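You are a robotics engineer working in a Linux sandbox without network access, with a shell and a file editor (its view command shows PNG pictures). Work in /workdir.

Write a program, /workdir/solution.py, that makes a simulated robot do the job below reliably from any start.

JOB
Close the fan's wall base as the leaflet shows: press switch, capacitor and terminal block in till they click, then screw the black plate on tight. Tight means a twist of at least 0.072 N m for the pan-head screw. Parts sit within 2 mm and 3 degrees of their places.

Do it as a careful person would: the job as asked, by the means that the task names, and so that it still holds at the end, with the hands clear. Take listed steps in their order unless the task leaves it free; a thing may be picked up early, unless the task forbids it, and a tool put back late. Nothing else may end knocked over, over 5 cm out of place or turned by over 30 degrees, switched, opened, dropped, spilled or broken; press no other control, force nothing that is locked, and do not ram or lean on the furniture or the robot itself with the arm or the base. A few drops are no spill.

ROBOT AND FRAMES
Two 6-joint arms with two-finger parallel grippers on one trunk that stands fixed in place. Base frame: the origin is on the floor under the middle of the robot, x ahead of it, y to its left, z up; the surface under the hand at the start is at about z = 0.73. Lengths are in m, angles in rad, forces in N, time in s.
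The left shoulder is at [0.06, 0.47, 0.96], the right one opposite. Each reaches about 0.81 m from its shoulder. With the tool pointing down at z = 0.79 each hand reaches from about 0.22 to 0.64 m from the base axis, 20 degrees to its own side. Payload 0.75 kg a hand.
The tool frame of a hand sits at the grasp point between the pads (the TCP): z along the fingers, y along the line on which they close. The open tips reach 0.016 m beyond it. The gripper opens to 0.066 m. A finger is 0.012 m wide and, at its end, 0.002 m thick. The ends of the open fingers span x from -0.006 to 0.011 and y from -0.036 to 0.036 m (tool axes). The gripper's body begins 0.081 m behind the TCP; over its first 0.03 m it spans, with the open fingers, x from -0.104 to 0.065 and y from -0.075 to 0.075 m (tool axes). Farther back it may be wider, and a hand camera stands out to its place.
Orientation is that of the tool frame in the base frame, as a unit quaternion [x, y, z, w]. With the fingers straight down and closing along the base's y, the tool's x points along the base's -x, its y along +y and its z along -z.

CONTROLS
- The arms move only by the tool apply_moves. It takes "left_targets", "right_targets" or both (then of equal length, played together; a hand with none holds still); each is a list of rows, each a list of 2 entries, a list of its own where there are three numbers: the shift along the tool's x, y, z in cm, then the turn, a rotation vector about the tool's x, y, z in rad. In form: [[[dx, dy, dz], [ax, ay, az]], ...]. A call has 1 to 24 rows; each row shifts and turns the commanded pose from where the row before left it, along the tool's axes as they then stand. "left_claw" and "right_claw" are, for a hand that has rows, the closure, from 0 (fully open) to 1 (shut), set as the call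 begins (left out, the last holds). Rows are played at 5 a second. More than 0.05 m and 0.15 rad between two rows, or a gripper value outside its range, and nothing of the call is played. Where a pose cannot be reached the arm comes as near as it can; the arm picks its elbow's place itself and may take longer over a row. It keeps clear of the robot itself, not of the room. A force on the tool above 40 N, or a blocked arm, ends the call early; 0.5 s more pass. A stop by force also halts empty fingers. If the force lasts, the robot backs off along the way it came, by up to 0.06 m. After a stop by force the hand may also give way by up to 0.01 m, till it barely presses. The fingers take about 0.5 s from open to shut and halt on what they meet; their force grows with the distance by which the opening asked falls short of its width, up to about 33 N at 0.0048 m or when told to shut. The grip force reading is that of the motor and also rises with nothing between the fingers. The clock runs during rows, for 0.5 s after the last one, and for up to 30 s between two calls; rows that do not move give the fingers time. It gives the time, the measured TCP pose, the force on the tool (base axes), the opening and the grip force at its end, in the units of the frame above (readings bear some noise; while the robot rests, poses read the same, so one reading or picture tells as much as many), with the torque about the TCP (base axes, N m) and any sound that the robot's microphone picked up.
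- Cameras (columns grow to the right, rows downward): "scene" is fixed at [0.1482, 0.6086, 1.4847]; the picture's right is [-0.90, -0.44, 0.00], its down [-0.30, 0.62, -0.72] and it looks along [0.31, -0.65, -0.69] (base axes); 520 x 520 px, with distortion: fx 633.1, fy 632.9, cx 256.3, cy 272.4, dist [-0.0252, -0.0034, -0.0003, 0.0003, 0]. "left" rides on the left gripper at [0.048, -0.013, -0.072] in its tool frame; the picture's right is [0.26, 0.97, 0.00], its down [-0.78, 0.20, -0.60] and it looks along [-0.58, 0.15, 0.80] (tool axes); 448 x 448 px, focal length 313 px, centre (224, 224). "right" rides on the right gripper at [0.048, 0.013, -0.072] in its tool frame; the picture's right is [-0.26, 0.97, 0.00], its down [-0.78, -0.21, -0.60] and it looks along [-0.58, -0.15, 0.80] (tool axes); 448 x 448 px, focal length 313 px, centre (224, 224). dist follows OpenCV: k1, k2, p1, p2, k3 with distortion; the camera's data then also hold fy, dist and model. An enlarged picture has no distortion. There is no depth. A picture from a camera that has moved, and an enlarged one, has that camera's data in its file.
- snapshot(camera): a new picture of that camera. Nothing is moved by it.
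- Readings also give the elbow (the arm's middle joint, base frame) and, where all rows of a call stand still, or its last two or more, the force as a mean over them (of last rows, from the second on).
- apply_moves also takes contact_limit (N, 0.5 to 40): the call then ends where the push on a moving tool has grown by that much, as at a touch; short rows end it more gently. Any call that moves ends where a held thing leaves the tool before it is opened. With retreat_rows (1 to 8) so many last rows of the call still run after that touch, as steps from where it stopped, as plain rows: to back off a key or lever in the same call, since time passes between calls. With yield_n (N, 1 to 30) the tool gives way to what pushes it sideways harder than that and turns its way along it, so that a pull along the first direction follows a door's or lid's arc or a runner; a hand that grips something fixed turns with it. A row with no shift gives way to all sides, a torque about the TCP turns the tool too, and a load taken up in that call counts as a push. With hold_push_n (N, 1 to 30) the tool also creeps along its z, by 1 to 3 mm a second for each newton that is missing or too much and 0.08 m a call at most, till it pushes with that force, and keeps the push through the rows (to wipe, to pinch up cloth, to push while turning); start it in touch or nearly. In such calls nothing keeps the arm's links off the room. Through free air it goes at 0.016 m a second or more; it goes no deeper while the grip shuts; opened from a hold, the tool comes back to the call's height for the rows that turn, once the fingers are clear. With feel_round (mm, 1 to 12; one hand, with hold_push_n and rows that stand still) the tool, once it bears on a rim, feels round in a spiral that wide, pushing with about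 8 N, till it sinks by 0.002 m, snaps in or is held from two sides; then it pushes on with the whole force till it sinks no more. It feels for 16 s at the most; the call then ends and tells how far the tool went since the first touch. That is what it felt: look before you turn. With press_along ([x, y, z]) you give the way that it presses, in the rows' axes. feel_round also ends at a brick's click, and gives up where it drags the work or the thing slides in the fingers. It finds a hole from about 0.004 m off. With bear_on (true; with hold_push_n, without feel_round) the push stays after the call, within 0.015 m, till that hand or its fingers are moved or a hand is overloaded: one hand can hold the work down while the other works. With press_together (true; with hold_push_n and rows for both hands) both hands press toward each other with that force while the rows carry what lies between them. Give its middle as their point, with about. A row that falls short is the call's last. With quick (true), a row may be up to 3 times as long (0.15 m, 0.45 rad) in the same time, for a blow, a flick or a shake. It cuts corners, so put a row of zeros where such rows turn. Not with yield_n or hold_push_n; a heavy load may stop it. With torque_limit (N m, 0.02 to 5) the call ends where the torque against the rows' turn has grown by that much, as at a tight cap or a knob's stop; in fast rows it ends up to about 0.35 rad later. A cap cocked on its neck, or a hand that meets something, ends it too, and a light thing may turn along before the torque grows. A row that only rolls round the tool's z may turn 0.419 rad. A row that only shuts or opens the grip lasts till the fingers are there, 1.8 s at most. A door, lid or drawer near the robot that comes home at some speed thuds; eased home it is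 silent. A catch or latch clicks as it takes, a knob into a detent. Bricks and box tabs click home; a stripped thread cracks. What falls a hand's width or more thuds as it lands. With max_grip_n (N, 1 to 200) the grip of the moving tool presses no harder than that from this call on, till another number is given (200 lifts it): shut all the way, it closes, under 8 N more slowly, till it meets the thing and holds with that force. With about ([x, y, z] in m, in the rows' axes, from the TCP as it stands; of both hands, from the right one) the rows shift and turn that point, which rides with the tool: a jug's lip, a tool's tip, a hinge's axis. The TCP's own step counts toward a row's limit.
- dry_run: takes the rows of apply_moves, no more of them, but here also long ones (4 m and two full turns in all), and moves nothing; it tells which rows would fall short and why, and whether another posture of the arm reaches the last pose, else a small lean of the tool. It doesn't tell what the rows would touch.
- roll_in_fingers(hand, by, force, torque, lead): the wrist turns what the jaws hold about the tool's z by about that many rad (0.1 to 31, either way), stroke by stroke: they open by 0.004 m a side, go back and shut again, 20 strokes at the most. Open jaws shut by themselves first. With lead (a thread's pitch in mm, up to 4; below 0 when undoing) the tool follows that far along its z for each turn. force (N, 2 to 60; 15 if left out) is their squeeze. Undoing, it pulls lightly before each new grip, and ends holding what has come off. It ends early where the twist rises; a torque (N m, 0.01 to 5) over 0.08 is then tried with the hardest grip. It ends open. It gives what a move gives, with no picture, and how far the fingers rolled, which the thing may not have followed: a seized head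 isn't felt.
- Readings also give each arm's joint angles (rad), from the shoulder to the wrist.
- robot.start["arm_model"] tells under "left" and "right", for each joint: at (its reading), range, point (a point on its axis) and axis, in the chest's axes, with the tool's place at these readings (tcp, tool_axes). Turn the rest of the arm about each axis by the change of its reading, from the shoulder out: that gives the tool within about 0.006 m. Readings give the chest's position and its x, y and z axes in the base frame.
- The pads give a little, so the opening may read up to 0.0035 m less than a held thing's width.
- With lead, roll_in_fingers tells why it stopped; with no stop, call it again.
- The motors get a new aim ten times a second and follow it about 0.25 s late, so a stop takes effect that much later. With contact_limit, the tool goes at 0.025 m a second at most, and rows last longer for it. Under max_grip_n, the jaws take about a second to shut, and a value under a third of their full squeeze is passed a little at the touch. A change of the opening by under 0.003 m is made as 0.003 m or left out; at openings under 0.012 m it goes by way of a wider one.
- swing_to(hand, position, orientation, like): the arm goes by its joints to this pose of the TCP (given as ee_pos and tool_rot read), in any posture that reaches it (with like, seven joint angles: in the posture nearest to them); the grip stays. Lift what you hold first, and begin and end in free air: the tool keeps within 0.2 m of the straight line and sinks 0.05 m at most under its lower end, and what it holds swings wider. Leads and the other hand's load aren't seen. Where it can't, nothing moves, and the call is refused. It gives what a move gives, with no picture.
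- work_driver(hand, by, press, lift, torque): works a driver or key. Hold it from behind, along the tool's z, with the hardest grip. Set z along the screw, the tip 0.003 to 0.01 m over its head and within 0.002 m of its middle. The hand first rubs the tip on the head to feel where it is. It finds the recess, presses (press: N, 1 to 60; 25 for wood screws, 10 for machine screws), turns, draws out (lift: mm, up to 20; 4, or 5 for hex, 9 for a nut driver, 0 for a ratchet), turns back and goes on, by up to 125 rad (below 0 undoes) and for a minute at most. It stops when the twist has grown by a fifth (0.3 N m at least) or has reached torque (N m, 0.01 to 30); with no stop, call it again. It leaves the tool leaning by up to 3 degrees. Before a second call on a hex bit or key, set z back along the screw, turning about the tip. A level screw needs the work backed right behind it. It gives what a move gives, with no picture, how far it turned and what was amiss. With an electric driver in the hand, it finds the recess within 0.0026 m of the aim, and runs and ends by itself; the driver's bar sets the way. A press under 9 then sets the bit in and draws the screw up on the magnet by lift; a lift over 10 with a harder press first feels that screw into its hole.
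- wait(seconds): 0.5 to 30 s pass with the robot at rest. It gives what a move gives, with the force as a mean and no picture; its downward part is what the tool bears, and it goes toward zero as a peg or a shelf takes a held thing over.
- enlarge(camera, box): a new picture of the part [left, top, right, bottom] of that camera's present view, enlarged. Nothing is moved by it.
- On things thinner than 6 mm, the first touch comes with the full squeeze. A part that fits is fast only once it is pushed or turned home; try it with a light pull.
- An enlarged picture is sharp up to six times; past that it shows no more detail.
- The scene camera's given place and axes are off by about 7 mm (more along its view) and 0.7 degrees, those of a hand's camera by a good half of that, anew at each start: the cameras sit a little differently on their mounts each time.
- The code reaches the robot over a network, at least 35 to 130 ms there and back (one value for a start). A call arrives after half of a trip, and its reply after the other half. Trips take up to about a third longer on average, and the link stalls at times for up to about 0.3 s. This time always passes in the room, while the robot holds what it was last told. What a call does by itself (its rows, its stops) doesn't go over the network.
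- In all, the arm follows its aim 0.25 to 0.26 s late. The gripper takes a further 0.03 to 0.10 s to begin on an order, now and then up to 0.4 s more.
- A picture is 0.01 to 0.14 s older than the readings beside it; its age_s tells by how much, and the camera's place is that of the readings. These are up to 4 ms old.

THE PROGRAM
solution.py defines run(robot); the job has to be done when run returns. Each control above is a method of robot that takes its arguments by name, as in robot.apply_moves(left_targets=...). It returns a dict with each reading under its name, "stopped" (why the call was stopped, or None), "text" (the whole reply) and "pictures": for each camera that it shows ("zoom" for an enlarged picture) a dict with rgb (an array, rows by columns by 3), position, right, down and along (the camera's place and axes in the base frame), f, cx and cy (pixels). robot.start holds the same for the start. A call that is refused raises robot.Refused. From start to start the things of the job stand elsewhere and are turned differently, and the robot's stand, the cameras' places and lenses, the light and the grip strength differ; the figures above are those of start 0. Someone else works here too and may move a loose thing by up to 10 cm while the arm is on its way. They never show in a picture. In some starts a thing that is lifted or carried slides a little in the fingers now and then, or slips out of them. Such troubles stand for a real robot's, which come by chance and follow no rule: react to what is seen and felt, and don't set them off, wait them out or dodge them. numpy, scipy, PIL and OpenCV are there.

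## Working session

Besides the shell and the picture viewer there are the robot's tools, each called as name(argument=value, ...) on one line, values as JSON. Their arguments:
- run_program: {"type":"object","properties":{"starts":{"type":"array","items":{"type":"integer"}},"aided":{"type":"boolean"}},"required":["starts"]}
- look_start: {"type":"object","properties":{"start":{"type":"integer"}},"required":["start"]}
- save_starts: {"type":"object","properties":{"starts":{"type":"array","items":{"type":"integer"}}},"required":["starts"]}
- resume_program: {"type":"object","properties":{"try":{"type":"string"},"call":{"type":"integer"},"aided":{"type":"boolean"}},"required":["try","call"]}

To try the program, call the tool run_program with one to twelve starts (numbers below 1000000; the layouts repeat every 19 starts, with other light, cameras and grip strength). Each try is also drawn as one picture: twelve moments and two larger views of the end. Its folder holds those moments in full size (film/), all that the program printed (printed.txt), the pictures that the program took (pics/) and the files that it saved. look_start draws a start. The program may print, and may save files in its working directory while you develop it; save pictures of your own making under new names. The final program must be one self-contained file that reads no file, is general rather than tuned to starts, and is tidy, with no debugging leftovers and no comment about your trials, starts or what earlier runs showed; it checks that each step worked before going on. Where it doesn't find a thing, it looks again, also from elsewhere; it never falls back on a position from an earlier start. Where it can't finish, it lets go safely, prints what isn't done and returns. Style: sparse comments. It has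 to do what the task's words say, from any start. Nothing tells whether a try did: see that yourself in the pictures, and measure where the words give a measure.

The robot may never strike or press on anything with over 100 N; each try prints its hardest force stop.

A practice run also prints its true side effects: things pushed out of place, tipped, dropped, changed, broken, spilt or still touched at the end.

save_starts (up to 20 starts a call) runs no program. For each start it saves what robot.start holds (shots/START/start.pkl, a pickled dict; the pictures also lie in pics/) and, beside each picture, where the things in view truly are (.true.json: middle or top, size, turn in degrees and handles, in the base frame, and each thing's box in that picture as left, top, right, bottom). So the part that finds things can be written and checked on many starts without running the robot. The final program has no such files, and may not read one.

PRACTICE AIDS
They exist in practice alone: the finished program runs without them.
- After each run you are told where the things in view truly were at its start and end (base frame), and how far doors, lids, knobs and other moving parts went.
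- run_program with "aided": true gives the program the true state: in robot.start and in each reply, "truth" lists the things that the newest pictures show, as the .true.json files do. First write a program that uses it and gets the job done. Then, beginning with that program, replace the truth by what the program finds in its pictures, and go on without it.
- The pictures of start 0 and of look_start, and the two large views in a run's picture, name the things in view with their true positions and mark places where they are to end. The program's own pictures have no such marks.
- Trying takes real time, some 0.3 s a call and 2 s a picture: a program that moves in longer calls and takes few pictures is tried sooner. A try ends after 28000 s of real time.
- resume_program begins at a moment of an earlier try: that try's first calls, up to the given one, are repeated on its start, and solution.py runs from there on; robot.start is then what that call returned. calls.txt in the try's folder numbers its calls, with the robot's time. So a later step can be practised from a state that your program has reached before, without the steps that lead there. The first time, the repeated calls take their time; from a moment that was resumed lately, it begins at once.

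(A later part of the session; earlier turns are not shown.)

```bash
cd /workdir; cat lib/g_bench.py lib/i_plate.py
```

```text
# What lies where

class Bench:
    """Knows the things on the table, and looks for them."""

    def __init__(self, robot):
        self.robot, self.rig = robot, Rig(robot)
        self.home = None
        self.loose, self.fitted = [], []
        self.plate, self.closed = None, False
        self.lost, self.refuted = None, []

    def chart(self, without=None):
        """Redraw the map of heights from what is known."""
        rig, world = self.rig, World()
        home = rig.board if self.home is None else self.home
        places = [carry(inv(home), thing.place) / MM for thing in self.loose]
        foot = max([120] + [min(x + 25, 150) for x, y, _ in places if y < 250])
        for z in range(20, 290, 20):
            world.add(carry(home, box((foot + 0.33 * (z - 20), 400), (-300, 240), (z,))))
        for ys, (x, z) in itertools.product(((290, 540), (-560, -270)), ((0, 20), (15, 45), (35, 65))):
            world.add(carry(home, box((max(foot, 140) + x, 400), ys, (z,))))
        for corners in FIXTURES:
            world.add(carry(rig.board, corners))
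        for corners in INSIDE + (LID if self.closed else []):
            world.add(carry(rig.housing, corners))
        world.add(carry(rig.housing, pear(1.5, RIM)[:, :3]), wall=4)
        world.ground = world.heights.copy()
        for corners in self.solids([thing for thing in self.loose if thing is not without]):
            world.add(corners)
        if self.plate is not None:
            for corners in LID:
                world.add(carry(self.plate, corners), up=self.plate[:3, 2])
        rig.world = world.finish()

    def solids(self, loose):
        return ([carry(self.rig.housing, corners) for thing in self.fitted for corners in thing.solids()]
                + [corners for thing in loose for corners in thing.solids()])

    def housing_edges(self, view, T):
        if self.closed:
            return CLOSED_EDGES
        return [("light", open_housing_edges(len(self.fitted)))]

    def view_housing(self, arm, distance, **wishes):
        middle = carry(self.rig.housing, Z * 0.05)
        shot = self.rig.look(arm, middle, distance, **wishes)
        shot.whole()
        shot.zoom(middle, 0.12)
        seen = self.rig.register(shot, self.housing_edges)
        if seen and arm.white.min() == 1:
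            view = shot.views[-1]
            uv = view.project(carry(self.rig.housing, box((-32, -26, 26, 32), range(-30, 70, 5), (21,))))
            colour = np.median(sample(view.rgb, uv[view.shows(uv)]), axis=0)
            arm.white = colour / colour.mean()
            log("white", arm.white, colour)  # dbg
        self.chart()
        return seen

    def find_housing(self, arm, looks=1):
        """Measure the housing's place anew, from farther off each time that it is not where it was."""
        sides = Z, (-0.5, -0.5 * arm.sign, 1), (-0.4, 0.3 * arm.sign, 1)
        misses = 0
        self.rig.unsettle(3 * MM, 0.015, MM)
        for side in sides * 3:
            if self.view_housing(arm, 0.24 + 0.02 * misses, side=side):
                looks -= 1
                if looks <= 0:
                    return
            else:
                misses, looks = misses + 1, 2
                self.rig.unsettle(0.012 * misses, 0.05 * misses, MM)
        raise Trouble("the housing is nowhere to be seen")

    def glance(self, arm):
        """Correct the housing's place from where a hand stands, past what it holds. Tells if it was seen."""
        shot = Shot(self.rig, arm)
        view = shot.whole()
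        if arm.held is not None:
            view.hidden |= view.mask([carry(shot.tool, arm.held)], 6)
        self.rig.unsettle(MM, 0.005, 0.5 * MM)
        keep(self.rig, shot, "glance")  # dbg
        return self.rig.register(shot, self.housing_edges)

    def has_fitted(self, kind):
        return any(thing.kind is kind for thing in self.fitted)

    def is_fastened(self, place):
        """Whether a place lies over a screw that is already in."""
        place = carry(inv(self.rig.housing), place)
        return place[2] > 0.05 and any(norm((thing.place - place)[:2]) < 7 * MM for thing in self.fitted if thing.kind is SCREW)

    def first(self, kind):
        return next((thing for thing in self.loose if thing.kind is kind), None)

    def notice(self, shot, kind, anywhere):
        """Add the things of a kind that a shot newly shows; unless they may be anywhere, off the housing only."""
        rig, view = self.rig, shot.views[0]
        plainer = [thing for thing in self.loose if thing.kind in PLAINEST_FIRST[:PLAINEST_FIRST.index(kind) + 1]]
        solids = [carry(rig.board, corners) for corners in DRIVER + HOLES] + self.solids(plainer)
        ignored = [drum(3, (PLATE_TOP,), *boss) for boss in BOSSES] if anywhere else [SHELL]
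        solids += [carry(rig.housing, corners) for corners in ignored]
        scale = view.f / (view.pose[2, 3] - TABLE)
        x, y, _ = view.on_level(np.dstack(np.meshgrid(*[range(view.size)] * 2)), TABLE + 0.01).transpose(2, 0, 1)
        beyond = (x < 0.2) | (x > self.home[0, 3] + 0.27) | (y > max(self.home[1, 3] + 0.57, rig.board[1, 3] + 0.43))
        covered = view.mask(solids, 2 * MM * scale) | beyond
        for uv in kind.hints(view, scale, covered):
            ray = np.vstack([view.on_level(uv, TABLE + z * MM + 0.5 * kind.reach) for z in range(62 if anywhere else 19, -1, -1)])
            place = ray[np.argmax(ray[:, 2] - 0.5 * kind.reach < rig.world.level(ray, rig.world.ground) + MM)]
            if view.coloured([place + box(*[(-0.35, 0.35)] * 3) * kind.reach / MM], *kind.hue) < 0.25:
                continue
            zoom, window = shot.zoom(place, 1.8 * kind.size), max(0.6 * kind.reach, 9 * MM)
            shot.views.remove(zoom)
            pose, share = kind.search([zoom], place, (window, window, 0))
            shown, likeness = zoom.shows(zoom.project(carry(pose, kind.corners))).mean(), kind.likeness(zoom, pose)
            log("notice", kind.name, place * 1000, "share %.2f shown %.2f likeness %.2f" % (share, shown, likeness), near_truth(pose))  # dbg
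            earlier = plainer + [thing for thing in self.refuted if thing.kind is kind]
            known = self.is_fastened(pose[:3, 3]) or any(thing.covers(pose[:3, 3]) for thing in earlier)
            if share > 0.6 and shown > 0.8 and likeness > 1 and not known:
                plainer.append(Thing(kind, pose, share * min(likeness, 1.5)))
                self.loose = [thing for thing in self.loose if not plainer[-1].covers(thing.place)] + plainer[-1:]
                DBG.append((plainer[-1], zoom))  # dbg

    def survey(self, done):
        """Look over the table from place after place, first where a thing was lost, till done(looks) holds."""
        rig, old = self.rig, list(self.loose)
        spots = [carry(rig.board, (0, y, 0.015)) for y in (0.19, 0.33)]
        spots += [np.array([x, self.home[1, 3] + y, 0.745]) for x in (self.home[0, 3] + 0.09, 0.28) for y in (0.2, 0.34)]
        spots += [carry(rig.board, (x, y, 0.015)) for y in (0.26, 0.1, 0.4, -0.06) for x in (0.11, -0.11)]
        if self.lost is not None:
            near = np.r_[self.lost[:2], min(rig.world.level(self.lost), TABLE + 0.06) + 0.01]
            spots += [carry(rig.housing, (0, y, 0.04)) for y in (0.06, -0.06)]
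            spots = [near] + sorted(spots, key=lambda spot: norm(spot - near))
        for looks, (side, spot) in enumerate(itertools.product((Z, (-0.4, 0.4, 1), (0.2, -0.5, 1)), spots)):
            if done(looks):
                break
            if looks == len(spots):
                self.refuted = []
            try:
                shot = rig.look(rig.left, spot, 0.25, side=side)
            except OutOfReach:
                continue
            shot.whole()
            rig.register(shot, board_edges, BOARD)
            self.chart()
            for kind in PLAINEST_FIRST:
                if kind is SCREW or not any(thing.kind is kind and thing.plain > 1.25 for thing in self.loose + self.fitted):
                    self.notice(shot, kind, self.lost is not None and self.closed == (kind is SCREW))
            keep(rig, shot, "survey")  # dbg
        self.loose.sort(key=lambda thing: 0 if thing in old else -thing.plain)
        self.chart()

    def mislay(self, kind, place):
        """Note that a thing may have come to lie under a place, to be looked for there first."""
        self.lost = np.r_[place[:2], min(self.rig.world.level(place, self.rig.world.ground) + 0.4 * kind.reach, place[2])]
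        self.loose = [thing for thing in self.loose if thing.plain or norm(thing.place - self.lost) > 0.01]
        self.loose.insert(0, Thing(kind, frame(self.lost), plain=0))

    def recover(self, place):
        """Look for a lost thing about the place where it was lost."""
        old, self.lost = set(self.loose), place
        self.survey(lambda looks: set(self.loose) - old or looks >= 4)

    def locate(self, thing):
        """Measure a thing's pose from several sides. Tells whether it is still there."""
        rig, kind, pose, views, sights = self.rig, thing.kind, thing.pose, [], []
        self.chart(thing)
        for i in range(5):
            side = (Z, (-0.7, 0.4, 1), (-0.4, -0.7, 1), 0.6 * Z + pose[:3, 0], 0.6 * Z - pose[:3, 0])[i]
            shot = rig.look(rig.left, thing.place, 0.16, side=side, avoid=sights)
            views.append(shot.zoom(thing.place, 1.3 * kind.size + 0.01))
            keep(rig, shot, "close", kind=kind.name, pose=thing.pose)  # dbg
            sights.append(unit(thing.place - views[-1].pose[:3, 3]))
            if i >= 2:
                pose, share = kind.search(views, thing.place, (0.01, 0.01, 0.012))
                sure, likeness = kind.right_way_up(views, pose)[1], np.median([kind.likeness(view, pose) for view in views])
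                log("locate", kind.name, pose[:3, 3] * 1000, pose[:3, 2], "share %.2f likeness %.2f sure %.2f" % (share, likeness, sure), near_truth(pose))  # dbg
                if share < 0.4 or likeness < 0.7 or self.is_fastened(pose[:3, 3]):
                    break
                if share > 0.55 and sure > 0.25 or i == 4:
                    thing.pose, thing.plain = self.grounded(kind, pose), thing.plain or share
                    self.loose = [other for other in self.loose if other is thing or not thing.covers(other.place)]
                    self.chart(thing)
                    return True
        self.loose.remove(thing)
        self.refuted += [thing] if thing.plain else []
        return False

    def grounded(self, kind, pose):
        """A measured pose, made to rest on what lies under it."""
        world, tilt = self.rig.world, np.cross(kind.at_rest(pose), pose[2, :3])
        around = carry(pose, kind.corners)[:, None] + drum(3, (0,), n=4)
        if norm(tilt) < (22 if np.ptp(world.level(around, world.ground)) < MM else 6) * DEG:
            pose = pose @ turn(tilt)
        corners = carry(pose, kind.corners)
        gaps = corners[:, 2] - world.level(corners, world.ground)
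        gaps = gaps[abs(gaps) < 4 * MM]
        log("grounded", norm(tilt) / DEG, gaps.min() / MM if len(gaps) else None)  # dbg
        return moved(pose, -Z * gaps.min()) if len(gaps) else pose

    def find(self, kind):
        """A loose thing of a kind, freshly measured."""
        for _ in range(8):
            self.survey(lambda _: self.first(kind))
            thing = self.first(kind)
            if thing is None:
                break
            if self.locate(thing):
                return thing
            self.recover(thing.place)
        raise Trouble(f"the {kind.name} is nowhere to be seen")
# The plate, which the right arm handles. Its frame is the housing's once it is in place.

PLATE_MIDDLE = Z * PLATE_TOP * MM
LEANS = np.arange(-45, 46, 5) * DEG


def plate_edges(view, T):
    return [("dark", silhouette(view, T, LID, 5 * MM * view.scale(carry(T, PLATE_MIDDLE)))[0]), LID_EDGES[1]]


def far_plate_edges(view, T):
    """The edges of a plate in the housing that the rim does not hide."""
    edge = LID_EDGES[0][1]
    away = (np.cross(Z, edge[:, 3:]) * unit(carry(inv(T), view.pose[:3, 3]) - edge[:, :3])).sum(1) > 0.15
    return [("dark", edge[away]), LID_EDGES[1]]


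def fit_plate(views, T, sigmas, widest, edges=plate_edges):
    """Fit the plate, whose spread is given about its middle."""
    lever = np.eye(6)
    lever[:3, 3:] = np.cross(PLATE_MIDDLE, np.eye(3)).T
    return fit(edges, views, T, lever @ np.diag(sigmas) ** 2 @ lever.T, np.geomspace(widest, 0.7 * MM, 8))


def grips_across(spot, across):
    """Tool poses with the fingertips at a spot given in mm, closing along a level direction, at many leans."""
    return np.array([frame(np.array(spot) * MM, leaning(across + np.pi / 2, lean, roll)) @ frame(-TIP)
                     for lean in LEANS for roll in (0, np.pi)])


class Plate:
    def __init__(self, bench):
        self.bench, self.rig, self.arm = bench, bench.rig, bench.rig.right
        self.hold = None

    def spot(self, near):
        """Look for the plate about a place."""
        shot = self.rig.look(self.arm, near, 0.3)
        view = shot.whole()
        poses = [flat_frame(*near[:2], yaw, near[2] - PLATE_TOP * MM) for yaw in np.arange(0, 360, 5) * DEG]
        guess = match_level(view, LID[:1], "dark", poses, PLATE_TOP * MM, 0.12, 3 * MM)
        fits = [fit_plate([view], guess, (0.005, 0.005, 0.003 * k, 0.03 * k, 0.03 * k, 0.05), (5 + 3 * k) * MM) for k in (1, 5)]
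        pose, _, share = max(fits, key=lambda result: result[2])
        keep(self.rig, shot, "plate", pose=pose)  # dbg
        log("plate spot", twist(pose), "share %.2f" % share)  # dbg
        return pose if share > 0.5 else None

    def locate(self):
        rig, bench = self.rig, self.bench
        places = [carry(rig.board, (x, y, 0.012)) for x, y in ((-0.03, -0.28), (-0.1, -0.22), (0.06, -0.3), (-0.08, -0.38))]
        places += list(carry(rig.housing, ((0, 0, 0.064), (0, -0.15, 0.04), (-0.12, -0.05, 0.02), (0.12, -0.05, 0.02))))
        if bench.plate is not None:
            middle = carry(bench.plate, PLATE_MIDDLE)
            bench.plate = None
            bench.chart()
            places.insert(0, np.r_[middle[:2], min(middle[2], rig.world.level(middle + drum(55, (0,))).max() + 3 * MM)])
        for place in places:
            pose = self.spot(place)
            if pose is not None:
                middle, sigmas = carry(pose, PLATE_MIDDLE), np.array((0.005, 0.005, 0.008, 0.08, 0.08, 0.03))
                views = [rig.look(self.arm, middle, 0.24, side=side).whole() for side in ((-0.5, -0.5, 1), (0.3, 0.6, 1))]
                fits = [fit_plate(views, pose, sigmas * k, 6 * MM * k) for k in (1, 2.5)]
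                pose, _, share = fits[int(fits[1][2] > fits[0][2] + 0.1)]
                sigmas = 2 * MM, 2 * MM, MM, 0.01, 0.01, 0.01
                label = max(fit_plate([view], pose, sigmas, 3 * MM, lambda *_: LID_EDGES[1:])[2] for view in views)
                log("plate", twist(pose) * 1000, "share %.2f label %.2f" % (share, label))  # dbg
                if share > 0.38 and share + label > 1.2:
                    bench.plate = pose
                    bench.chart()
                    return
        raise Trouble("the plate is nowhere to be seen")

    def grip_for(self, poses):
        """The grip on the hanger that suits these poses of the plate best, and its width."""
        grips = np.vstack([grips_across((0, 10, 65), across) for across in (0, np.pi / 2)])
        widths = np.repeat([0.03, 0.05], len(grips) // 2)
        slack = np.min([self.arm.slack(moved(pose @ grips, Z * rise)) for pose in poses for rise in (0, 0.07)], 0)
        room = np.min([self.rig.world.rooms(pose @ grips, WIDEST)[1] for pose in poses], 0)
        ease = np.where((slack > 0.03) & (room > 4 * MM), np.minimum(slack, 0.2) + 0.2 * grips[:, 2, 2] ** 2 - 2 * widths, -1)
        log("plate grip", ease.max(), np.arccos(np.clip(-grips[ease.argmax(), 2, 2], -1, 1)) / DEG, widths[ease.argmax()])  # dbg
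        return (grips[ease.argmax()], widths[ease.argmax()]) if ease.max() > -1 else None

    def check_hold(self):
        shot = Shot(self.rig, self.arm)
        view, expected = shot.whole(), shot.tool @ self.hold
        fits = [fit_plate([view], expected, np.array((MM, 2 * MM, MM, 0.05, 0.015, 0.02)) * k, 5 * MM * k) for k in (1, 3)]
        pose, _, share = fits[int(fits[1][2] > fits[0][2] + 0.1)]
        keep(self.rig, shot, "platehold", pose=pose)  # dbg
        log("plate hold", twist(inv(expected) @ pose) * 1000, "share %.2f gap %.1f" % (share, self.arm.gap / MM))  # dbg
        if share < 0.5 or self.arm.gap < 0.025:
            raise Trouble("the plate has slipped")
        self.hold = inv(shot.tool) @ pose
        self.arm.held = carry(self.hold, LID[0][::4, :3])

    def pick(self, grip, width):
        rig, arm, bench = self.rig, self.arm, self.bench
        rig.travel(arm, moved(bench.plate @ grip, Z * 0.05), gap=width + 0.015)
        rig.glide(arm, moved(bench.plate @ grip, Z * 0.018), pace=10 * MM, rest=1)
        pose, _, share = fit_plate([Shot(rig, arm).whole()], bench.plate, (2 * MM, 2 * MM, MM, 0.01, 0.01, 0.015), 4 * MM)
        log("plate pregrasp", twist(inv(bench.plate) @ pose) * 1000, share)  # dbg
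        if share < 0.5:
            raise Trouble("the plate is not where it was")
        if rig.lower(arm, carry(pose @ grip, TIP), within=1.2 * MM) > 4 * MM:
            raise Trouble("the fingers do not get round the plate's hanger")
        rig.jaws(arm, 0.0)
        if abs(arm.gap - width) > 4.5 * MM:
            raise Trouble("the fingers did not close on the plate's hanger")
        self.hold, bench.plate = inv(arm.pose()) @ pose, None
        bench.chart()
        rig.rise(arm, 0.07)
        self.check_hold()

    def let_go(self):
        rig, arm = self.rig, self.arm
        self.forget()
        rig.jaws(arm, arm.gap + 0.015)
        rig.rise(arm)

    def resting(self, yaw):
        """The plate's pose on the free end of the board."""
        return self.rig.board @ flat_frame(0, -0.29, yaw, (BOARD_TOP - BOSS_TOP) * MM)

    def put_down(self, yaw):
        rig, arm = self.rig, self.arm
        tool = self.resting(yaw) @ inv(self.hold)
        rig.travel(arm, moved(tool, Z * 0.04))
        rig.glide(arm, tool, pace=6 * MM, free=False)
        self.let_go()

    def get_free(self):
        """After a mishap: lay the plate down if it is still held, else note where it was lost."""
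        if self.hold is None:
            return
        if self.arm.gap > 0.02:
            self.rig.rise(self.arm, 0.03)
            self.put_down(yaw_of(inv(self.rig.board) @ self.arm.pose() @ self.hold))
        self.forget()

    def forget(self):
        if self.hold is not None:
            self.bench.plate, self.hold, self.arm.held = self.arm.pose() @ self.hold, None, None

    def take_up(self):
        """Lift the plate in a grip that suits the housing, if need be by way of the board's free end."""
        for _ in range(3):
            self.locate()
            grip = self.grip_for([self.bench.plate, self.rig.housing])
            if grip:
                return self.pick(*grip)
            for yaw in sorted(np.arange(-180, 180, 30) * DEG, key=abs):
                grip = self.grip_for([self.bench.plate, self.resting(yaw)])
                if grip:
                    break
            else:
                break
            self.pick(*grip)
            self.put_down(yaw)
        raise Trouble("the plate cannot be gripped where it lies")

    def lay_on(self):
        rig, arm, bench = self.rig, self.arm, self.bench
        rig.park(rig.left)
        if bench.plate is None or norm((inv(rig.housing) @ bench.plate)[:2, 3]) > 0.1:
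            bench.find_housing(arm)
        self.take_up()
        rig.travel(arm, moved(rig.housing, Z * 0.04) @ inv(self.hold))
        if not any(self.sink() for _ in range(3)):
            raise Trouble("the plate does not go in between the rim")
        self.let_go()
        if not self.lies_in():
            raise Trouble("the plate does not lie inside the rim")

    def sink(self):
        """Lower the held plate into the housing. Tells if it went in; if not, it is lifted again."""
        rig, arm = self.rig, self.arm
        self.check_hold()
        goal = rig.housing
        for _ in range(5):
            rig.glide(arm, moved(goal, Z * 0.02) @ inv(self.hold))
            rig.glide(arm, moved(goal, Z * 0.012) @ inv(self.hold), pace=4 * MM, rest=1)
            off = twist(inv(goal) @ arm.pose() @ self.hold)
            log("plate hover", off * 1000)  # dbg
            if abs(off[5]) < 0.005 and norm(off[3:5]) < 0.015:
                break
        middle, seated = carry(self.hold, PLATE_MIDDLE), arm.joints(goal @ inv(self.hold))
        rig.settle(arm, carry(goal, PLATE_MIDDLE + Z * 9 * MM), middle, 0.6 * MM)
        rig.settle(arm, carry(goal, PLATE_MIDDLE + Z * 5.5 * MM), middle, 0.6 * MM, 3, 0.3)
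        log("plate low", twist(inv(rig.housing) @ arm.pose() @ self.hold) * 1000)  # dbg
        rig.lean_on(arm, np.outer((2, 5), -Z), middle, seated, 2)
        for sideways, highest in ((2, 1.5), (3.5, 1.8), (None, 3)):
            log("plate lean", twist(inv(rig.housing) @ arm.pose() @ self.hold) * 1000)  # dbg
            if carry(arm.pose(), middle)[2] < TABLE + (PLATE_TOP + highest) * MM:
                rig.lean_on(arm, -Z * 2, middle)
                return True
            if sideways:
                rig.wiggle(arm, 4, middle, seated, sideways)
        rig.rise(arm, 0.035, 5 * MM)
        return False

    def lies_in(self):
        """See from three sides whether the plate lies down inside the rim."""
        rig, bench = self.rig, self.bench
        views, sights = [], []
        rig.unsettle(2 * MM, 0.01, MM)
        for side in ((-1, 0, 1), (0.6, -0.7, 1), (0.4, 0.8, 1)):
            shot = rig.look(self.arm, carry(rig.housing, PLATE_MIDDLE), 0.24, side=side, avoid=sights)
            views.append(shot.whole())
            sights.append(views[-1].pose[:3, 2])
            rig.register(shot, lambda view, T: CLOSED_EDGES[:1])
            views[-1].pose = inv(rig.housing) @ views[-1].pose
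            keep_view(views[-1], "seat", LID_EDGES[0][1][:, :3])  # dbg
        pose, _, share = fit_plate(views, np.eye(4), (2 * MM, 2 * MM, 3 * MM, 0.05, 0.05, 0.02), 4 * MM, far_plate_edges)
        heights = carry(pose, LID_EDGES[0][1][:, :3])[:, 2] / MM - PLATE_TOP
        log("plate seat", twist(pose) * 1000, "share %.2f heights %.1f %.1f" % (share, heights.min(), heights.max()))  # dbg
        bench.closed = share > 0.5 and heights.max() < 4.6
        bench.plate = None if bench.closed else rig.housing @ pose
        bench.chart()
        rig.park(self.arm)
        return bench.closed
```

resume_program(try="060_start22", call=632, aided=true)

```text
start 22: the program ran to its end; ended at 1019 s after 14 calls; force stops 0; side effects: wb screw2 is still touched; picture: runs/061_start22/film.png
truly, at the start (base frame, m): black hanger plate middle [0.406, -0.423, 0.748], turned -153.0 degrees; rotary switch block middle [0.562, 0.085, 0.756], turned 0.0 degrees; plug-in capacitor middle [0.475, 0.285, 0.746], turned 158.0 degrees; terminal block middle [0.531, 0.195, 0.747], turned -61.0 degrees; pan-head screw middle [0.563, 0.146, 0.733], turned 26.0 degrees; pan-head screw middle [0.486, 0.217, 0.742], turned -67.0 degrees; pan-head screw middle [0.374, 0.062, 0.742], turned -156.0 degrees; pan-head screw middle [0.352, 0.038, 0.733], turned -18.0 degrees; open base housing middle [0.463, -0.104, 0.769], turned -90.0 degrees; cradle board middle [0.463, -0.108, 0.749], turned -90.0 degrees; green screwdriver middle [0.401, 0.197, 0.754], turned -90.0 degrees; wall base leaflet middle [0.72, -0.123, 0.863], turned -91.0 degrees
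truly, at the end (base frame, m): black hanger plate middle [0.398, 0.039, 0.796], turned -93.0 degrees; pan-head screw middle [0.563, 0.146, 0.733], turned 26.0 degrees; pan-head screw middle [0.437, 0.346, 0.742], turned -70.0 degrees; pan-head screw middle [0.36, 0.133, 0.792], turned 34.0 degrees; open base housing middle [0.397, 0.028, 0.769], turned -93.0 degrees; cradle board middle [0.397, 0.023, 0.749], turned -93.0 degrees; green screwdriver middle [0.35, 0.331, 0.754], turned -93.0 degrees; blue shorts middle [0.702, 0.283, 0.763], its own corners (two of the hem, then the upper outer ends) [[0.754, 0.274, 0.731], [0.749, 0.391, 0.731], [0.641, 0.405, 0.733], [0.614, 0.256, 0.733]], the middle of its top edge [0.686, 0.361, 0.731], 18% lying open; yellow t-shirt middle [0.679, -0.503, 0.765], its own corners (two of the hem, then the upper outer ends) [[0.76, -0.508, 0.732], [0.684, -0.526, 0.731], [0.663, -0.405, 0.731], [0.74, -0.576, 0.733]], the middle of its top edge [0.587, -0.45, 0.732], 17% lying open; wall base leaflet middle [0.72, -0.123, 0.863], turned -91.0 degrees
, 1.632, -0.084, 0.935, -2.615] [-3.4, 3.3, -0.3] [-0.14, -0.03, 0.12] 0.0139
[('er plate', [0.397, 0.039, 0.796], -93.0), ('ad screw', [0.563, 0.146, 0.733], 26.0), ('ad screw', [0.437, 0.346, 0.742], -70.0), ('ad screw', [0.359, 0.132, 0.792], 73.0), ('ad screw', [0.272, 0.014, 0.733], -73.0), ('le board', [0.397, 0.023, 0.749], -93.0), ('ewdriver', [0.35, 0.331, 0.754], -93.0)]
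1014.0 [0.3637, 0.1285, 0.8121] [0.888, 0.458, 0.034, 0.0] [0.873, 0.553, 0.0, 1.632, -0.082, 0.942, -1.271] [0.5, 0.6, 2.8] [0.19, 0.17, -0.08] 0.0143
["left joints allow a turn about the tool's z of: [1.745, -4.189]"]
[('er plate', [0.397, 0.039, 0.796], -93.0), ('ad screw', [0.563, 0.146, 0.733], 26.0), ('ad screw', [0.437, 0.346, 0.742], -70.0), ('ad screw', [0.359, 0.132, 0.792], 128.0), ('ad screw', [0.272, 0.014, 0.733], -73.0), ('le board', [0.397, 0.023, 0.749], -93.0), ('ewdriver', [0.35, 0.331, 0.754], -93.0)]
1015.5 [0.3641, 0.1275, 0.8121] [0.405, 0.913, 0.025, 0.025] [0.874, 0.553, 0.0, 1.632, -0.082, 0.937, 0.086] [-0.9, 2.0, 0.8] [0.04, 0.03, -0.08] 0.0139
["left joints allow a turn about the tool's z of: [3.142, -2.967]"]
[('er plate', [0.398, 0.039, 0.796], -93.0), ('ad screw', [0.563, 0.146, 0.733], 26.0), ('ad screw', [0.437, 0.346, 0.742], -70.0), ('ad screw', [0.36, 0.132, 0.792], -135.0), ('ad screw', [0.272, 0.014, 0.733], -73.0), ('le board', [0.397, 0.023, 0.749], -93.0), ('ewdriver', [0.35, 0.331, 0.754], -93.0)]
1017.1 [0.3638, 0.1279, 0.8121] [-0.258, 0.966, 0.006, 0.035] [0.874, 0.553, 0.0, 1.632, -0.082, 0.939, 1.443] [1.1, -1.8, 0.0] [-0.09, -0.01, -0.08] 0.0139
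["left joints allow a turn about the tool's z of: [4.363, -1.571]"]
[('er plate', [0.398, 0.039, 0.796], -93.0), ('ad screw', [0.563, 0.146, 0.733], 26.0), ('ad screw', [0.437, 0.346, 0.742], -70.0), ('ad screw', [0.359, 0.132, 0.792], -123.0), ('ad screw', [0.272, 0.014, 0.733], -73.0), ('le board', [0.397, 0.023, 0.749], -93.0), ('ewdriver', [0.35, 0.331, 0.754], -93.0)]
1018.8 [0.3641, 0.1268, 0.8121] [0.809, -0.587, 0.019, -0.028] [0.873, 0.553, 0.0, 1.632, -0.079, 0.935, 2.805] [0.2, -0.1, 1.7] [0.13, 0.06, -0.1] 0.0139
["left joints allow a turn about the tool's z of: [5.76, -0.175]"]
[('er plate', [0.398, 0.039, 0.796], -93.0), ('ad screw', [0.563, 0.146, 0.733], 26.0), ('ad screw', [0.437, 0.346, 0.742], -70.0), ('ad screw', [0.36, 0.133, 0.792], 33.0), ('ad screw', [0.272, 0.014, 0.733], -73.0), ('le board', [0.397, 0.023, 0.749], -93.0), ('ewdriver', [0.35, 0.331, 0.754], -93.0)]
```

```bash
cd /workdir; grep -n "feel" -A8 lib/i_screws.py | sed -n 1,40p; grep -an "" runs/060_start22/out.txt | grep -av "register\|settle\|notice\|:hole" | grep -a -n "STEP 7" -A70 | cut -c1-260; sed -n 605,640p runs/060_start22/calls.txt | cut -c1-200
```

```text
115:                    rig.feel_round(arm, 5, 2 * MM)
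116-                    log("   felt to", (carry(arm.pose(), tip) - hole) * 1000)  # dbg
117-                    rig.settle(arm, np.r_[(entry + hole + aside)[:2] / 2, carry(arm.pose(), tip)[2]], tip, MM, 3)
118-                break
119-        self.hand.check_hold()
120-        depth = (hole - carry(arm.pose(), tip))[2]
121-        log("   dip", (carry(arm.pose(), tip) - hole) * 1000)  # dbg
122-        keep_view(Shot(rig, rig.right).zoom(hole + Z * 0.008, 0.022), "in")  # dbg
123-        if depth < ENTERED:
--
176:    def feel(self, arm, by, steps):
177-        """Roll the wrist slowly on; gives the mean torque against it."""
178-        torques = []
179-        for _ in range(steps):
180-            commands = [arm.command + np.eye(6)[5] * arm.sign * by / steps * k / 3 for k in (1, 2, 3)]
181-            reply = self.rig.play({arm: commands})
182-            torques.append(-arm.chain(arm.q)[2][:3, 2] @ reply[arm.side + "_ft_torque"])
183:        log("   feel", np.array(torques) * 1000)  # dbg
184-        return np.mean(torques[1:])
185-
186-    def straddle(self, boss):
187-        """Put the nearer hand round a head.
188-
189-        Gives the arm, the screw's pose, the plate's level as felt, and the middle and length of the wrist's sweep
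190-        within which lowered fingers keep off the rim.
191-        """
--
228:        idle = self.feel(arm, 0.4, 8)
229-        origin, before, stalls, unseen, twists = pose, None, 0, 0, []
230-        height = pose[2, 3] + HEAD_TOP - HEAD_HEIGHT - floor
231-        for count in range(70):
232-            strokes = [(0, 2 * WRIST, 1.9), (middle, 0.75 * np.pi, 0.65 if sweep > 2.3 else 9), (middle, 1.14, 0.5)]
233-            centre, length = next(((c, a) for c, a, least in strokes if height > least * MM and not stalls), (middle, np.pi / 4))
234-            last = length == np.pi / 4
235-            self.roll(arm, centre - length / 2, ROUND_HEAD)
236-            found = self.find_head(arm, pose)
--
260:                    twists.append(self.feel(arm, length, 5) - idle)
261-                else:
262-                    self.roll(arm, centre + length / 2, 0.0, min(2.5 + count / 3, 6) * (length > np.pi and height > 3.5 * MM))
157:295:=== STEP 7 fastening screw 1 call 559 time 883.7
158-296:locate screw [312.56 196.4  741.87] [0.25 0.94 0.22] share 0.71 likeness 1.30 sure inf <screw 1mm tilt 78>
159-297:grounded 0.692 -0.918
160-298:plan screw direct 0.96 chosen 0.96 here 1.00 last 1.00 lean 38 None
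161-299:pregrasp [0.33 1.42 0.61] share 0.87
162-301:alight -0.2 [ 0.19 -0.06 -0.2 ]
163-302:grip 7.8 of 9.0 [-1.34 -2.3  -0.06]
164-303:bring slack 0.36 ends -0.7 rest 18.7
165-307:side [-1.12  0.4   9.05] believed [ 0.84 -1.14 12.8 ] [-0.05  0.    1.  ] share 0.62
166-309:   dip from [ 0.25 -0.01  2.26] aside [0. 0. 0.]
167-310:   descend [ 4.96  3.45  1.32 -0.67] [0.25 0.18] [-0.6  1.5  2.3]
168-311:   descend [4.13 2.38 0.67 0.68 0.69] [ 0.79 -0.41] [-1.7  1.5  3.8]
169-312:   dip [ 1.04 -0.23 -6.81]
170-313:head [ 3.19 -1.33  3.99] share 0.92 lean 0
171-315:floor left 1.025 head over it 5.363 1.598 2.85
172-317:head [ 2.7 -3.   0. ] share 0.00 lean 0
173-318:stroke 5.70 height 5.36 like 0.00 stalls 0 [0. 0.] [] [(0.792, 71.0, 0)]
174-320:   at [0.04 1.08 5.84]
175-321:   grip 0.0 [-1.35 11.54 -0.99]
176-322:head [-3.   2.7  0. ] share 0.00 lean 0
177-323:stroke 5.70 height 5.36 like 0.00 stalls 0 [0. 0.] [] [(0.792, 6.0, 0)]
178-325:   at [-0.11  0.99  5.34]
179-326:   grip 0.0 [-1.45  8.53 -0.87]
180-327:head [-3.  0.  0.] share 0.00 lean 0
181-328:stroke 5.70 height 5.36 like 0.00 stalls 0 [0. 0.] [] [(0.792, 6.0, 0)]
182-330:   at [-0.15  0.23  5.63]
183-331:   grip 0.0 [-2.2   3.85 -0.45]
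184-332:head [ 3.  -0.6  0. ] share 0.00 lean 0
185-333:TROUBLE fastening screw 1 : a screw's head cannot be seen call 656 
186-337:head [ 0.15 -1.08  5.26] share 0.97 lean 0
187-338:head [ 0.35 -0.91  3.79] share 0.97 lean 0
188-340:floor left 1.081 head over it 5.108 1.617 2.85
189-342:head [-0.09 -0.41  0.19] share 0.88 lean 0
190-343:stroke 5.70 height 5.30 like 0.00 stalls 0 [-0.09 -0.41] [] [(0.792, 6.0, 0)]
191-345:   at [-0.14  0.33  6.01]
192-346:   grip 7.1 [-0.38  0.43  5.15]
193-347:head [-0.22  0.06 -0.84] share 0.82 lean 0
194-348:stroke 5.70 height 4.46 like -0.12 stalls 0 [-0.32 -0.34] [] [(0.791, 39.0, 0)]
195-350:   at [-0.15  0.66  4.57]
196-351:   grip 7.5 [-0.61  0.53  4.24]
197-352:head [ 0.07  0.19 -0.94] share 0.90 lean 0
198-353:stroke 5.70 height 3.51 like -0.04 stalls 0 [-0.25 -0.15] [] [(0.79, 74.0, 0)]
199-355:   at [-0.76  0.12  3.74]
200-356:   grip 7.5 [-0.72  0.06  3.34]
201-357:head [-0.78 -0.22 -0.38] share 0.95 lean 0
202-358:stroke 5.70 height 3.13 like 0.01 stalls 0 [-1.04 -0.35] [] [(0.789, 109.0, 0)]
203-360:   at [-0.19  0.53  3.4 ]
204-361:   grip 7.5 [-0.36  1.28  3.51]
205-362:head [ 0.17  1.01 -0.95] share 0.95 lean 0
206-363:stroke 5.70 height 2.19 like -0.21 stalls 0 [-0.87  0.67] [] [(0.789, 143.0, 0)]
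207-365:   at [-0.51  0.99  2.65]
208-366:   grip 7.5 [-0.28  1.2   2.55]
209-367:head [ 0.73  1.5  -0.4 ] share 0.98 lean 0
210-368:stroke 1.14 height 1.78 like -0.04 stalls 0 [-0.15  2.18] [] [(0.788, 177.0, 0)]
211-370:   at [-0.78 -0.4   2.19]
212-371:   grip 7.5 [-0.83  0.03  2.33]
213-372:head [-0.44  0.56 -0.07] share 1.00 lean 0
214-373:stroke 1.14 height 1.71 like 0.30 stalls 0 [-0.59  2.74] [] [(0.788, 113.0, 0)]
215-375:   at [-0.71 -0.7   2.61]
216-376:   grip 7.5 [-0.27 -0.02  2.54]
217-377:head [ 0.38  0.32 -0.3 ] share 0.97 lean 0
218-378:stroke 1.14 height 1.41 like 0.12 stalls 0 [-0.21  3.06] [] [(0.788, 49.0, 0)]
219-380:   at [-0.36 -0.74  2.11]
220-381:   grip 7.5 [-0.59 -0.88  1.74]
221-382:head [-0.23 -0.24 -0.23] share 1.00 lean 0
222-383:stroke 1.14 height 1.18 like 0.06 stalls 0 [-0.44  2.83] [] [(0.788, -16.0, 0)]
223-385:   at [-0.79 -0.22  1.81]
224-386:   grip 7.5 [-0.86 -0.52  2.03]
225-387:head [-0.34 -0.05  0.05] share 1.00 lean 0
226-388:stroke 1.14 height 1.23 like 0.26 stalls 0 [-0.79  2.78] [] [(0.787, -82.0, 0)]
227-390:   at [-0.52 -0.68  1.94]
605 969.8 s apply_moves
606 971.1 s apply_moves
607 972.5 s apply_moves
608 974.5 s apply_moves
609 975.4 s swing_to
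610 980.8 s apply_moves
611 985.4 s apply_moves
612 987.0 s apply_moves
613 988.6 s apply_moves
614 988.7 s enlarge
615 990.4 s apply_moves
616 992.0 s apply_moves
617 993.4 s apply_moves
618 994.6 s apply_moves
619 995.8 s apply_moves
620 997.2 s apply_moves
621 998.6 s apply_moves
622 1000.0 s apply_moves
623 1001.4 s apply_moves
624 1002.8 s apply_moves
625 1004.0 s apply_moves
626 1005.1 s apply_moves
627 1006.3 s apply_moves
628 1007.5 s apply_moves
629 1008.7 s apply_moves
630 1009.9 s apply_moves
631 1011.1 s apply_moves
632 1012.3 s apply_moves
633 1016.5 s apply_moves
634 1016.6 s enlarge
635 1017.8 s wait
636 1019.6 s apply_moves
637 1021.0 s apply_moves
638 1023.4 s apply_moves
639 1028.0 s apply_moves
640 1032.4 s apply_moves
```

```bash
cd /workdir; cat > solution.py <<'EOF'
import numpy as np
def show(r):
    print(r["time"], r["left_ee_pos"], r["left_tool_rot"], r["left_joint angles"], r["left_contact_force"], r["left_ft_torque"], r["left_finger_gap"])
def truth(robot):
    print([(t["name"][-8:], t["centre"], t["yaw"]) for t in robot.snapshot(camera="scene").get("truth", []) if "centre" in t and any(k in t["name"] for k in ("plate", "board"))])
def run(robot):
    show(robot.start); truth(robot)
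    for s in (-1, 1, -1):
        r = robot.apply_moves(left_targets=[[[0, 0, 0], [0, 0, 0]]] * 3 + [[[0, 0, 0], [0, 0, s * 0.39]]] * 14 + [[[0, 0, 0], [0, 0, 0]]]); show(r)
        print([l for l in r["text"].splitlines() if not l.startswith(("left_", "right_", "chest", "time", "truth"))])
        truth(robot)
EOF
head -c 1500 runs/061_start22/printed.txt
```

```text
1012.3 [0.3637, 0.1266, 0.8122] [0.98, -0.196, 0.03, -0.019] [0.876, 0.553, 0.0, 1.632, -0.084, 0.935, -2.615] [-3.4, 3.3, -0.3] [-0.14, -0.03, 0.12] 0.0139
[('er plate', [0.397, 0.039, 0.796], -93.0), ('ad screw', [0.563, 0.146, 0.733], 26.0), ('ad screw', [0.437, 0.346, 0.742], -70.0), ('ad screw', [0.359, 0.132, 0.792], 73.0), ('ad screw', [0.272, 0.014, 0.733], -73.0), ('le board', [0.397, 0.023, 0.749], -93.0), ('ewdriver', [0.35, 0.331, 0.754], -93.0)]
1014.0 [0.3637, 0.1285, 0.8121] [0.888, 0.458, 0.034, 0.0] [0.873, 0.553, 0.0, 1.632, -0.082, 0.942, -1.271] [0.5, 0.6, 2.8] [0.19, 0.17, -0.08] 0.0143
["left joints allow a turn about the tool's z of: [1.745, -4.189]"]
[('er plate', [0.397, 0.039, 0.796], -93.0), ('ad screw', [0.563, 0.146, 0.733], 26.0), ('ad screw', [0.437, 0.346, 0.742], -70.0), ('ad screw', [0.359, 0.132, 0.792], 128.0), ('ad screw', [0.272, 0.014, 0.733], -73.0), ('le board', [0.397, 0.023, 0.749], -93.0), ('ewdriver', [0.35, 0.331, 0.754], -93.0)]
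1015.5 [0.3641, 0.1275, 0.8121] [0.405, 0.913, 0.025, 0.025] [0.874, 0.553, 0.0, 1.632, -0.082, 0.937, 0.086] [-0.9, 2.0, 0.8] [0.04, 0.03, -0.08] 0.0139
["left joints allow a turn about the tool's z of: [3.142, -2.967]"]
[('er plate', [0.398, 0.039, 0.796], -93.0), ('ad screw', [0.563, 0.146, 0.733], 26.0), ('ad screw', [0.437, 0.346, 0.742], -70.0), ('ad screw', [0.36, 0.132, 0.792], -135.0), ('ad screw', [0.272, 0.014, 0.733], -73.0), ('le board', [0.397, 0.023, 0.749], -93.0), ('ewdriver', [0.35, 0.33
```

resume_program(try="060_start22", call=632, aided=true)

```text
start 22: the program ran to its end; ended at 1025 s after 7 calls; force stops 0; side effects: none; picture: runs/062_start22/film.png
truly, at the start (base frame, m): black hanger plate middle [0.406, -0.423, 0.748], turned -153.0 degrees; rotary switch block middle [0.562, 0.085, 0.756], turned 0.0 degrees; plug-in capacitor middle [0.475, 0.285, 0.746], turned 158.0 degrees; terminal block middle [0.531, 0.195, 0.747], turned -61.0 degrees; pan-head screw middle [0.563, 0.146, 0.733], turned 26.0 degrees; pan-head screw middle [0.486, 0.217, 0.742], turned -67.0 degrees; pan-head screw middle [0.374, 0.062, 0.742], turned -156.0 degrees; pan-head screw middle [0.352, 0.038, 0.733], turned -18.0 degrees; open base housing middle [0.463, -0.104, 0.769], turned -90.0 degrees; cradle board middle [0.463, -0.108, 0.749], turned -90.0 degrees; green screwdriver middle [0.401, 0.197, 0.754], turned -90.0 degrees; wall base leaflet middle [0.72, -0.123, 0.863], turned -91.0 degrees
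truly, at the end (base frame, m): black hanger plate middle [0.398, 0.039, 0.796], turned -94.0 degrees; pan-head screw middle [0.563, 0.146, 0.733], turned 26.0 degrees; pan-head screw middle [0.437, 0.346, 0.742], turned -70.0 degrees; pan-head screw middle [0.361, 0.133, 0.792], turned 98.0 degrees; open base housing middle [0.398, 0.028, 0.769], turned -94.0 degrees; cradle board middle [0.397, 0.023, 0.749], turned -93.0 degrees; green screwdriver middle [0.35, 0.331, 0.754], turned -93.0 degrees; blue shorts middle [0.702, 0.283, 0.763], its own corners (two of the hem, then the upper outer ends) [[0.754, 0.274, 0.731], [0.749, 0.391, 0.731], [0.641, 0.405, 0.733], [0.614, 0.256, 0.733]], the middle of its top edge [0.686, 0.361, 0.731], 18% lying open; yellow t-shirt middle [0.679, -0.503, 0.765], its own corners (two of the hem, then the upper outer ends) [[0.76, -0.508, 0.732], [0.684, -0.526, 0.731], [0.663, -0.405, 0.731], [0.74, -0.576, 0.733]], the middle of its top edge [0.587, -0.45, 0.732], 17% lying open; wall base leaflet middle [0.72, -0.123, 0.863], turned -91.0 degrees
1012.3 [0.3637, 0.1266, 0.8122] [0.98, -0.196, 0.03, -0.019] [0.876, 0.553, 0.0, 1.632, -0.084, 0.935, -2.615] [-3.4, 3.3, -0.3] [-0.14, -0.03, 0.12] 0.0139
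[('er plate', [0.397, 0.039, 0.796], -93.0), ('le board', [0.397, 0.023, 0.749], -93.0)]
1016.6 [0.3643, 0.1273, 0.8122] [0.816, -0.577, 0.019, -0.03] [0.874, 0.553, 0.0, 1.63, -0.084, 0.937, 2.833] [-0.8, 2.2, 1.2] [-0.03, 0.07, -0.1] 0.0139
["left joints allow a turn about the tool's z of: [5.76, -0.175]"]
[('er plate', [0.398, 0.039, 0.796], -93.0), ('le board', [0.397, 0.023, 0.749], -93.0)]
1020.8 [0.3626, 0.1265, 0.812] [0.98, -0.197, 0.028, -0.019] [0.876, 0.553, 0.0, 1.63, -0.08, 0.939, -2.616] [-0.6, 0.1, -0.7] [0.12, 0.02, 0.08] 0.0139
["left joints allow a turn about the tool's z of: [0.349, -5.585]"]
[('er plate', [0.398, 0.039, 0.796], -94.0), ('le board', [0.397, 0.023, 0.749], -93.0)]
1025.1 [0.3649, 0.1284, 0.8119] [0.817, -0.575, 0.019, -0.03] [0.871, 0.553, 0.0, 1.63, -0.082, 0.937, 2.833] [-0.7, 1.3, 0.3] [0.1, 0.09, -0.07] 0.0139
["left joints allow a turn about the tool's z of: [5.76, -0.175]"]
[('er plate', [0.398, 0.039, 0.796], -94.0), ('le board', [0.397, 0.023, 0.749], -93.0)]
```

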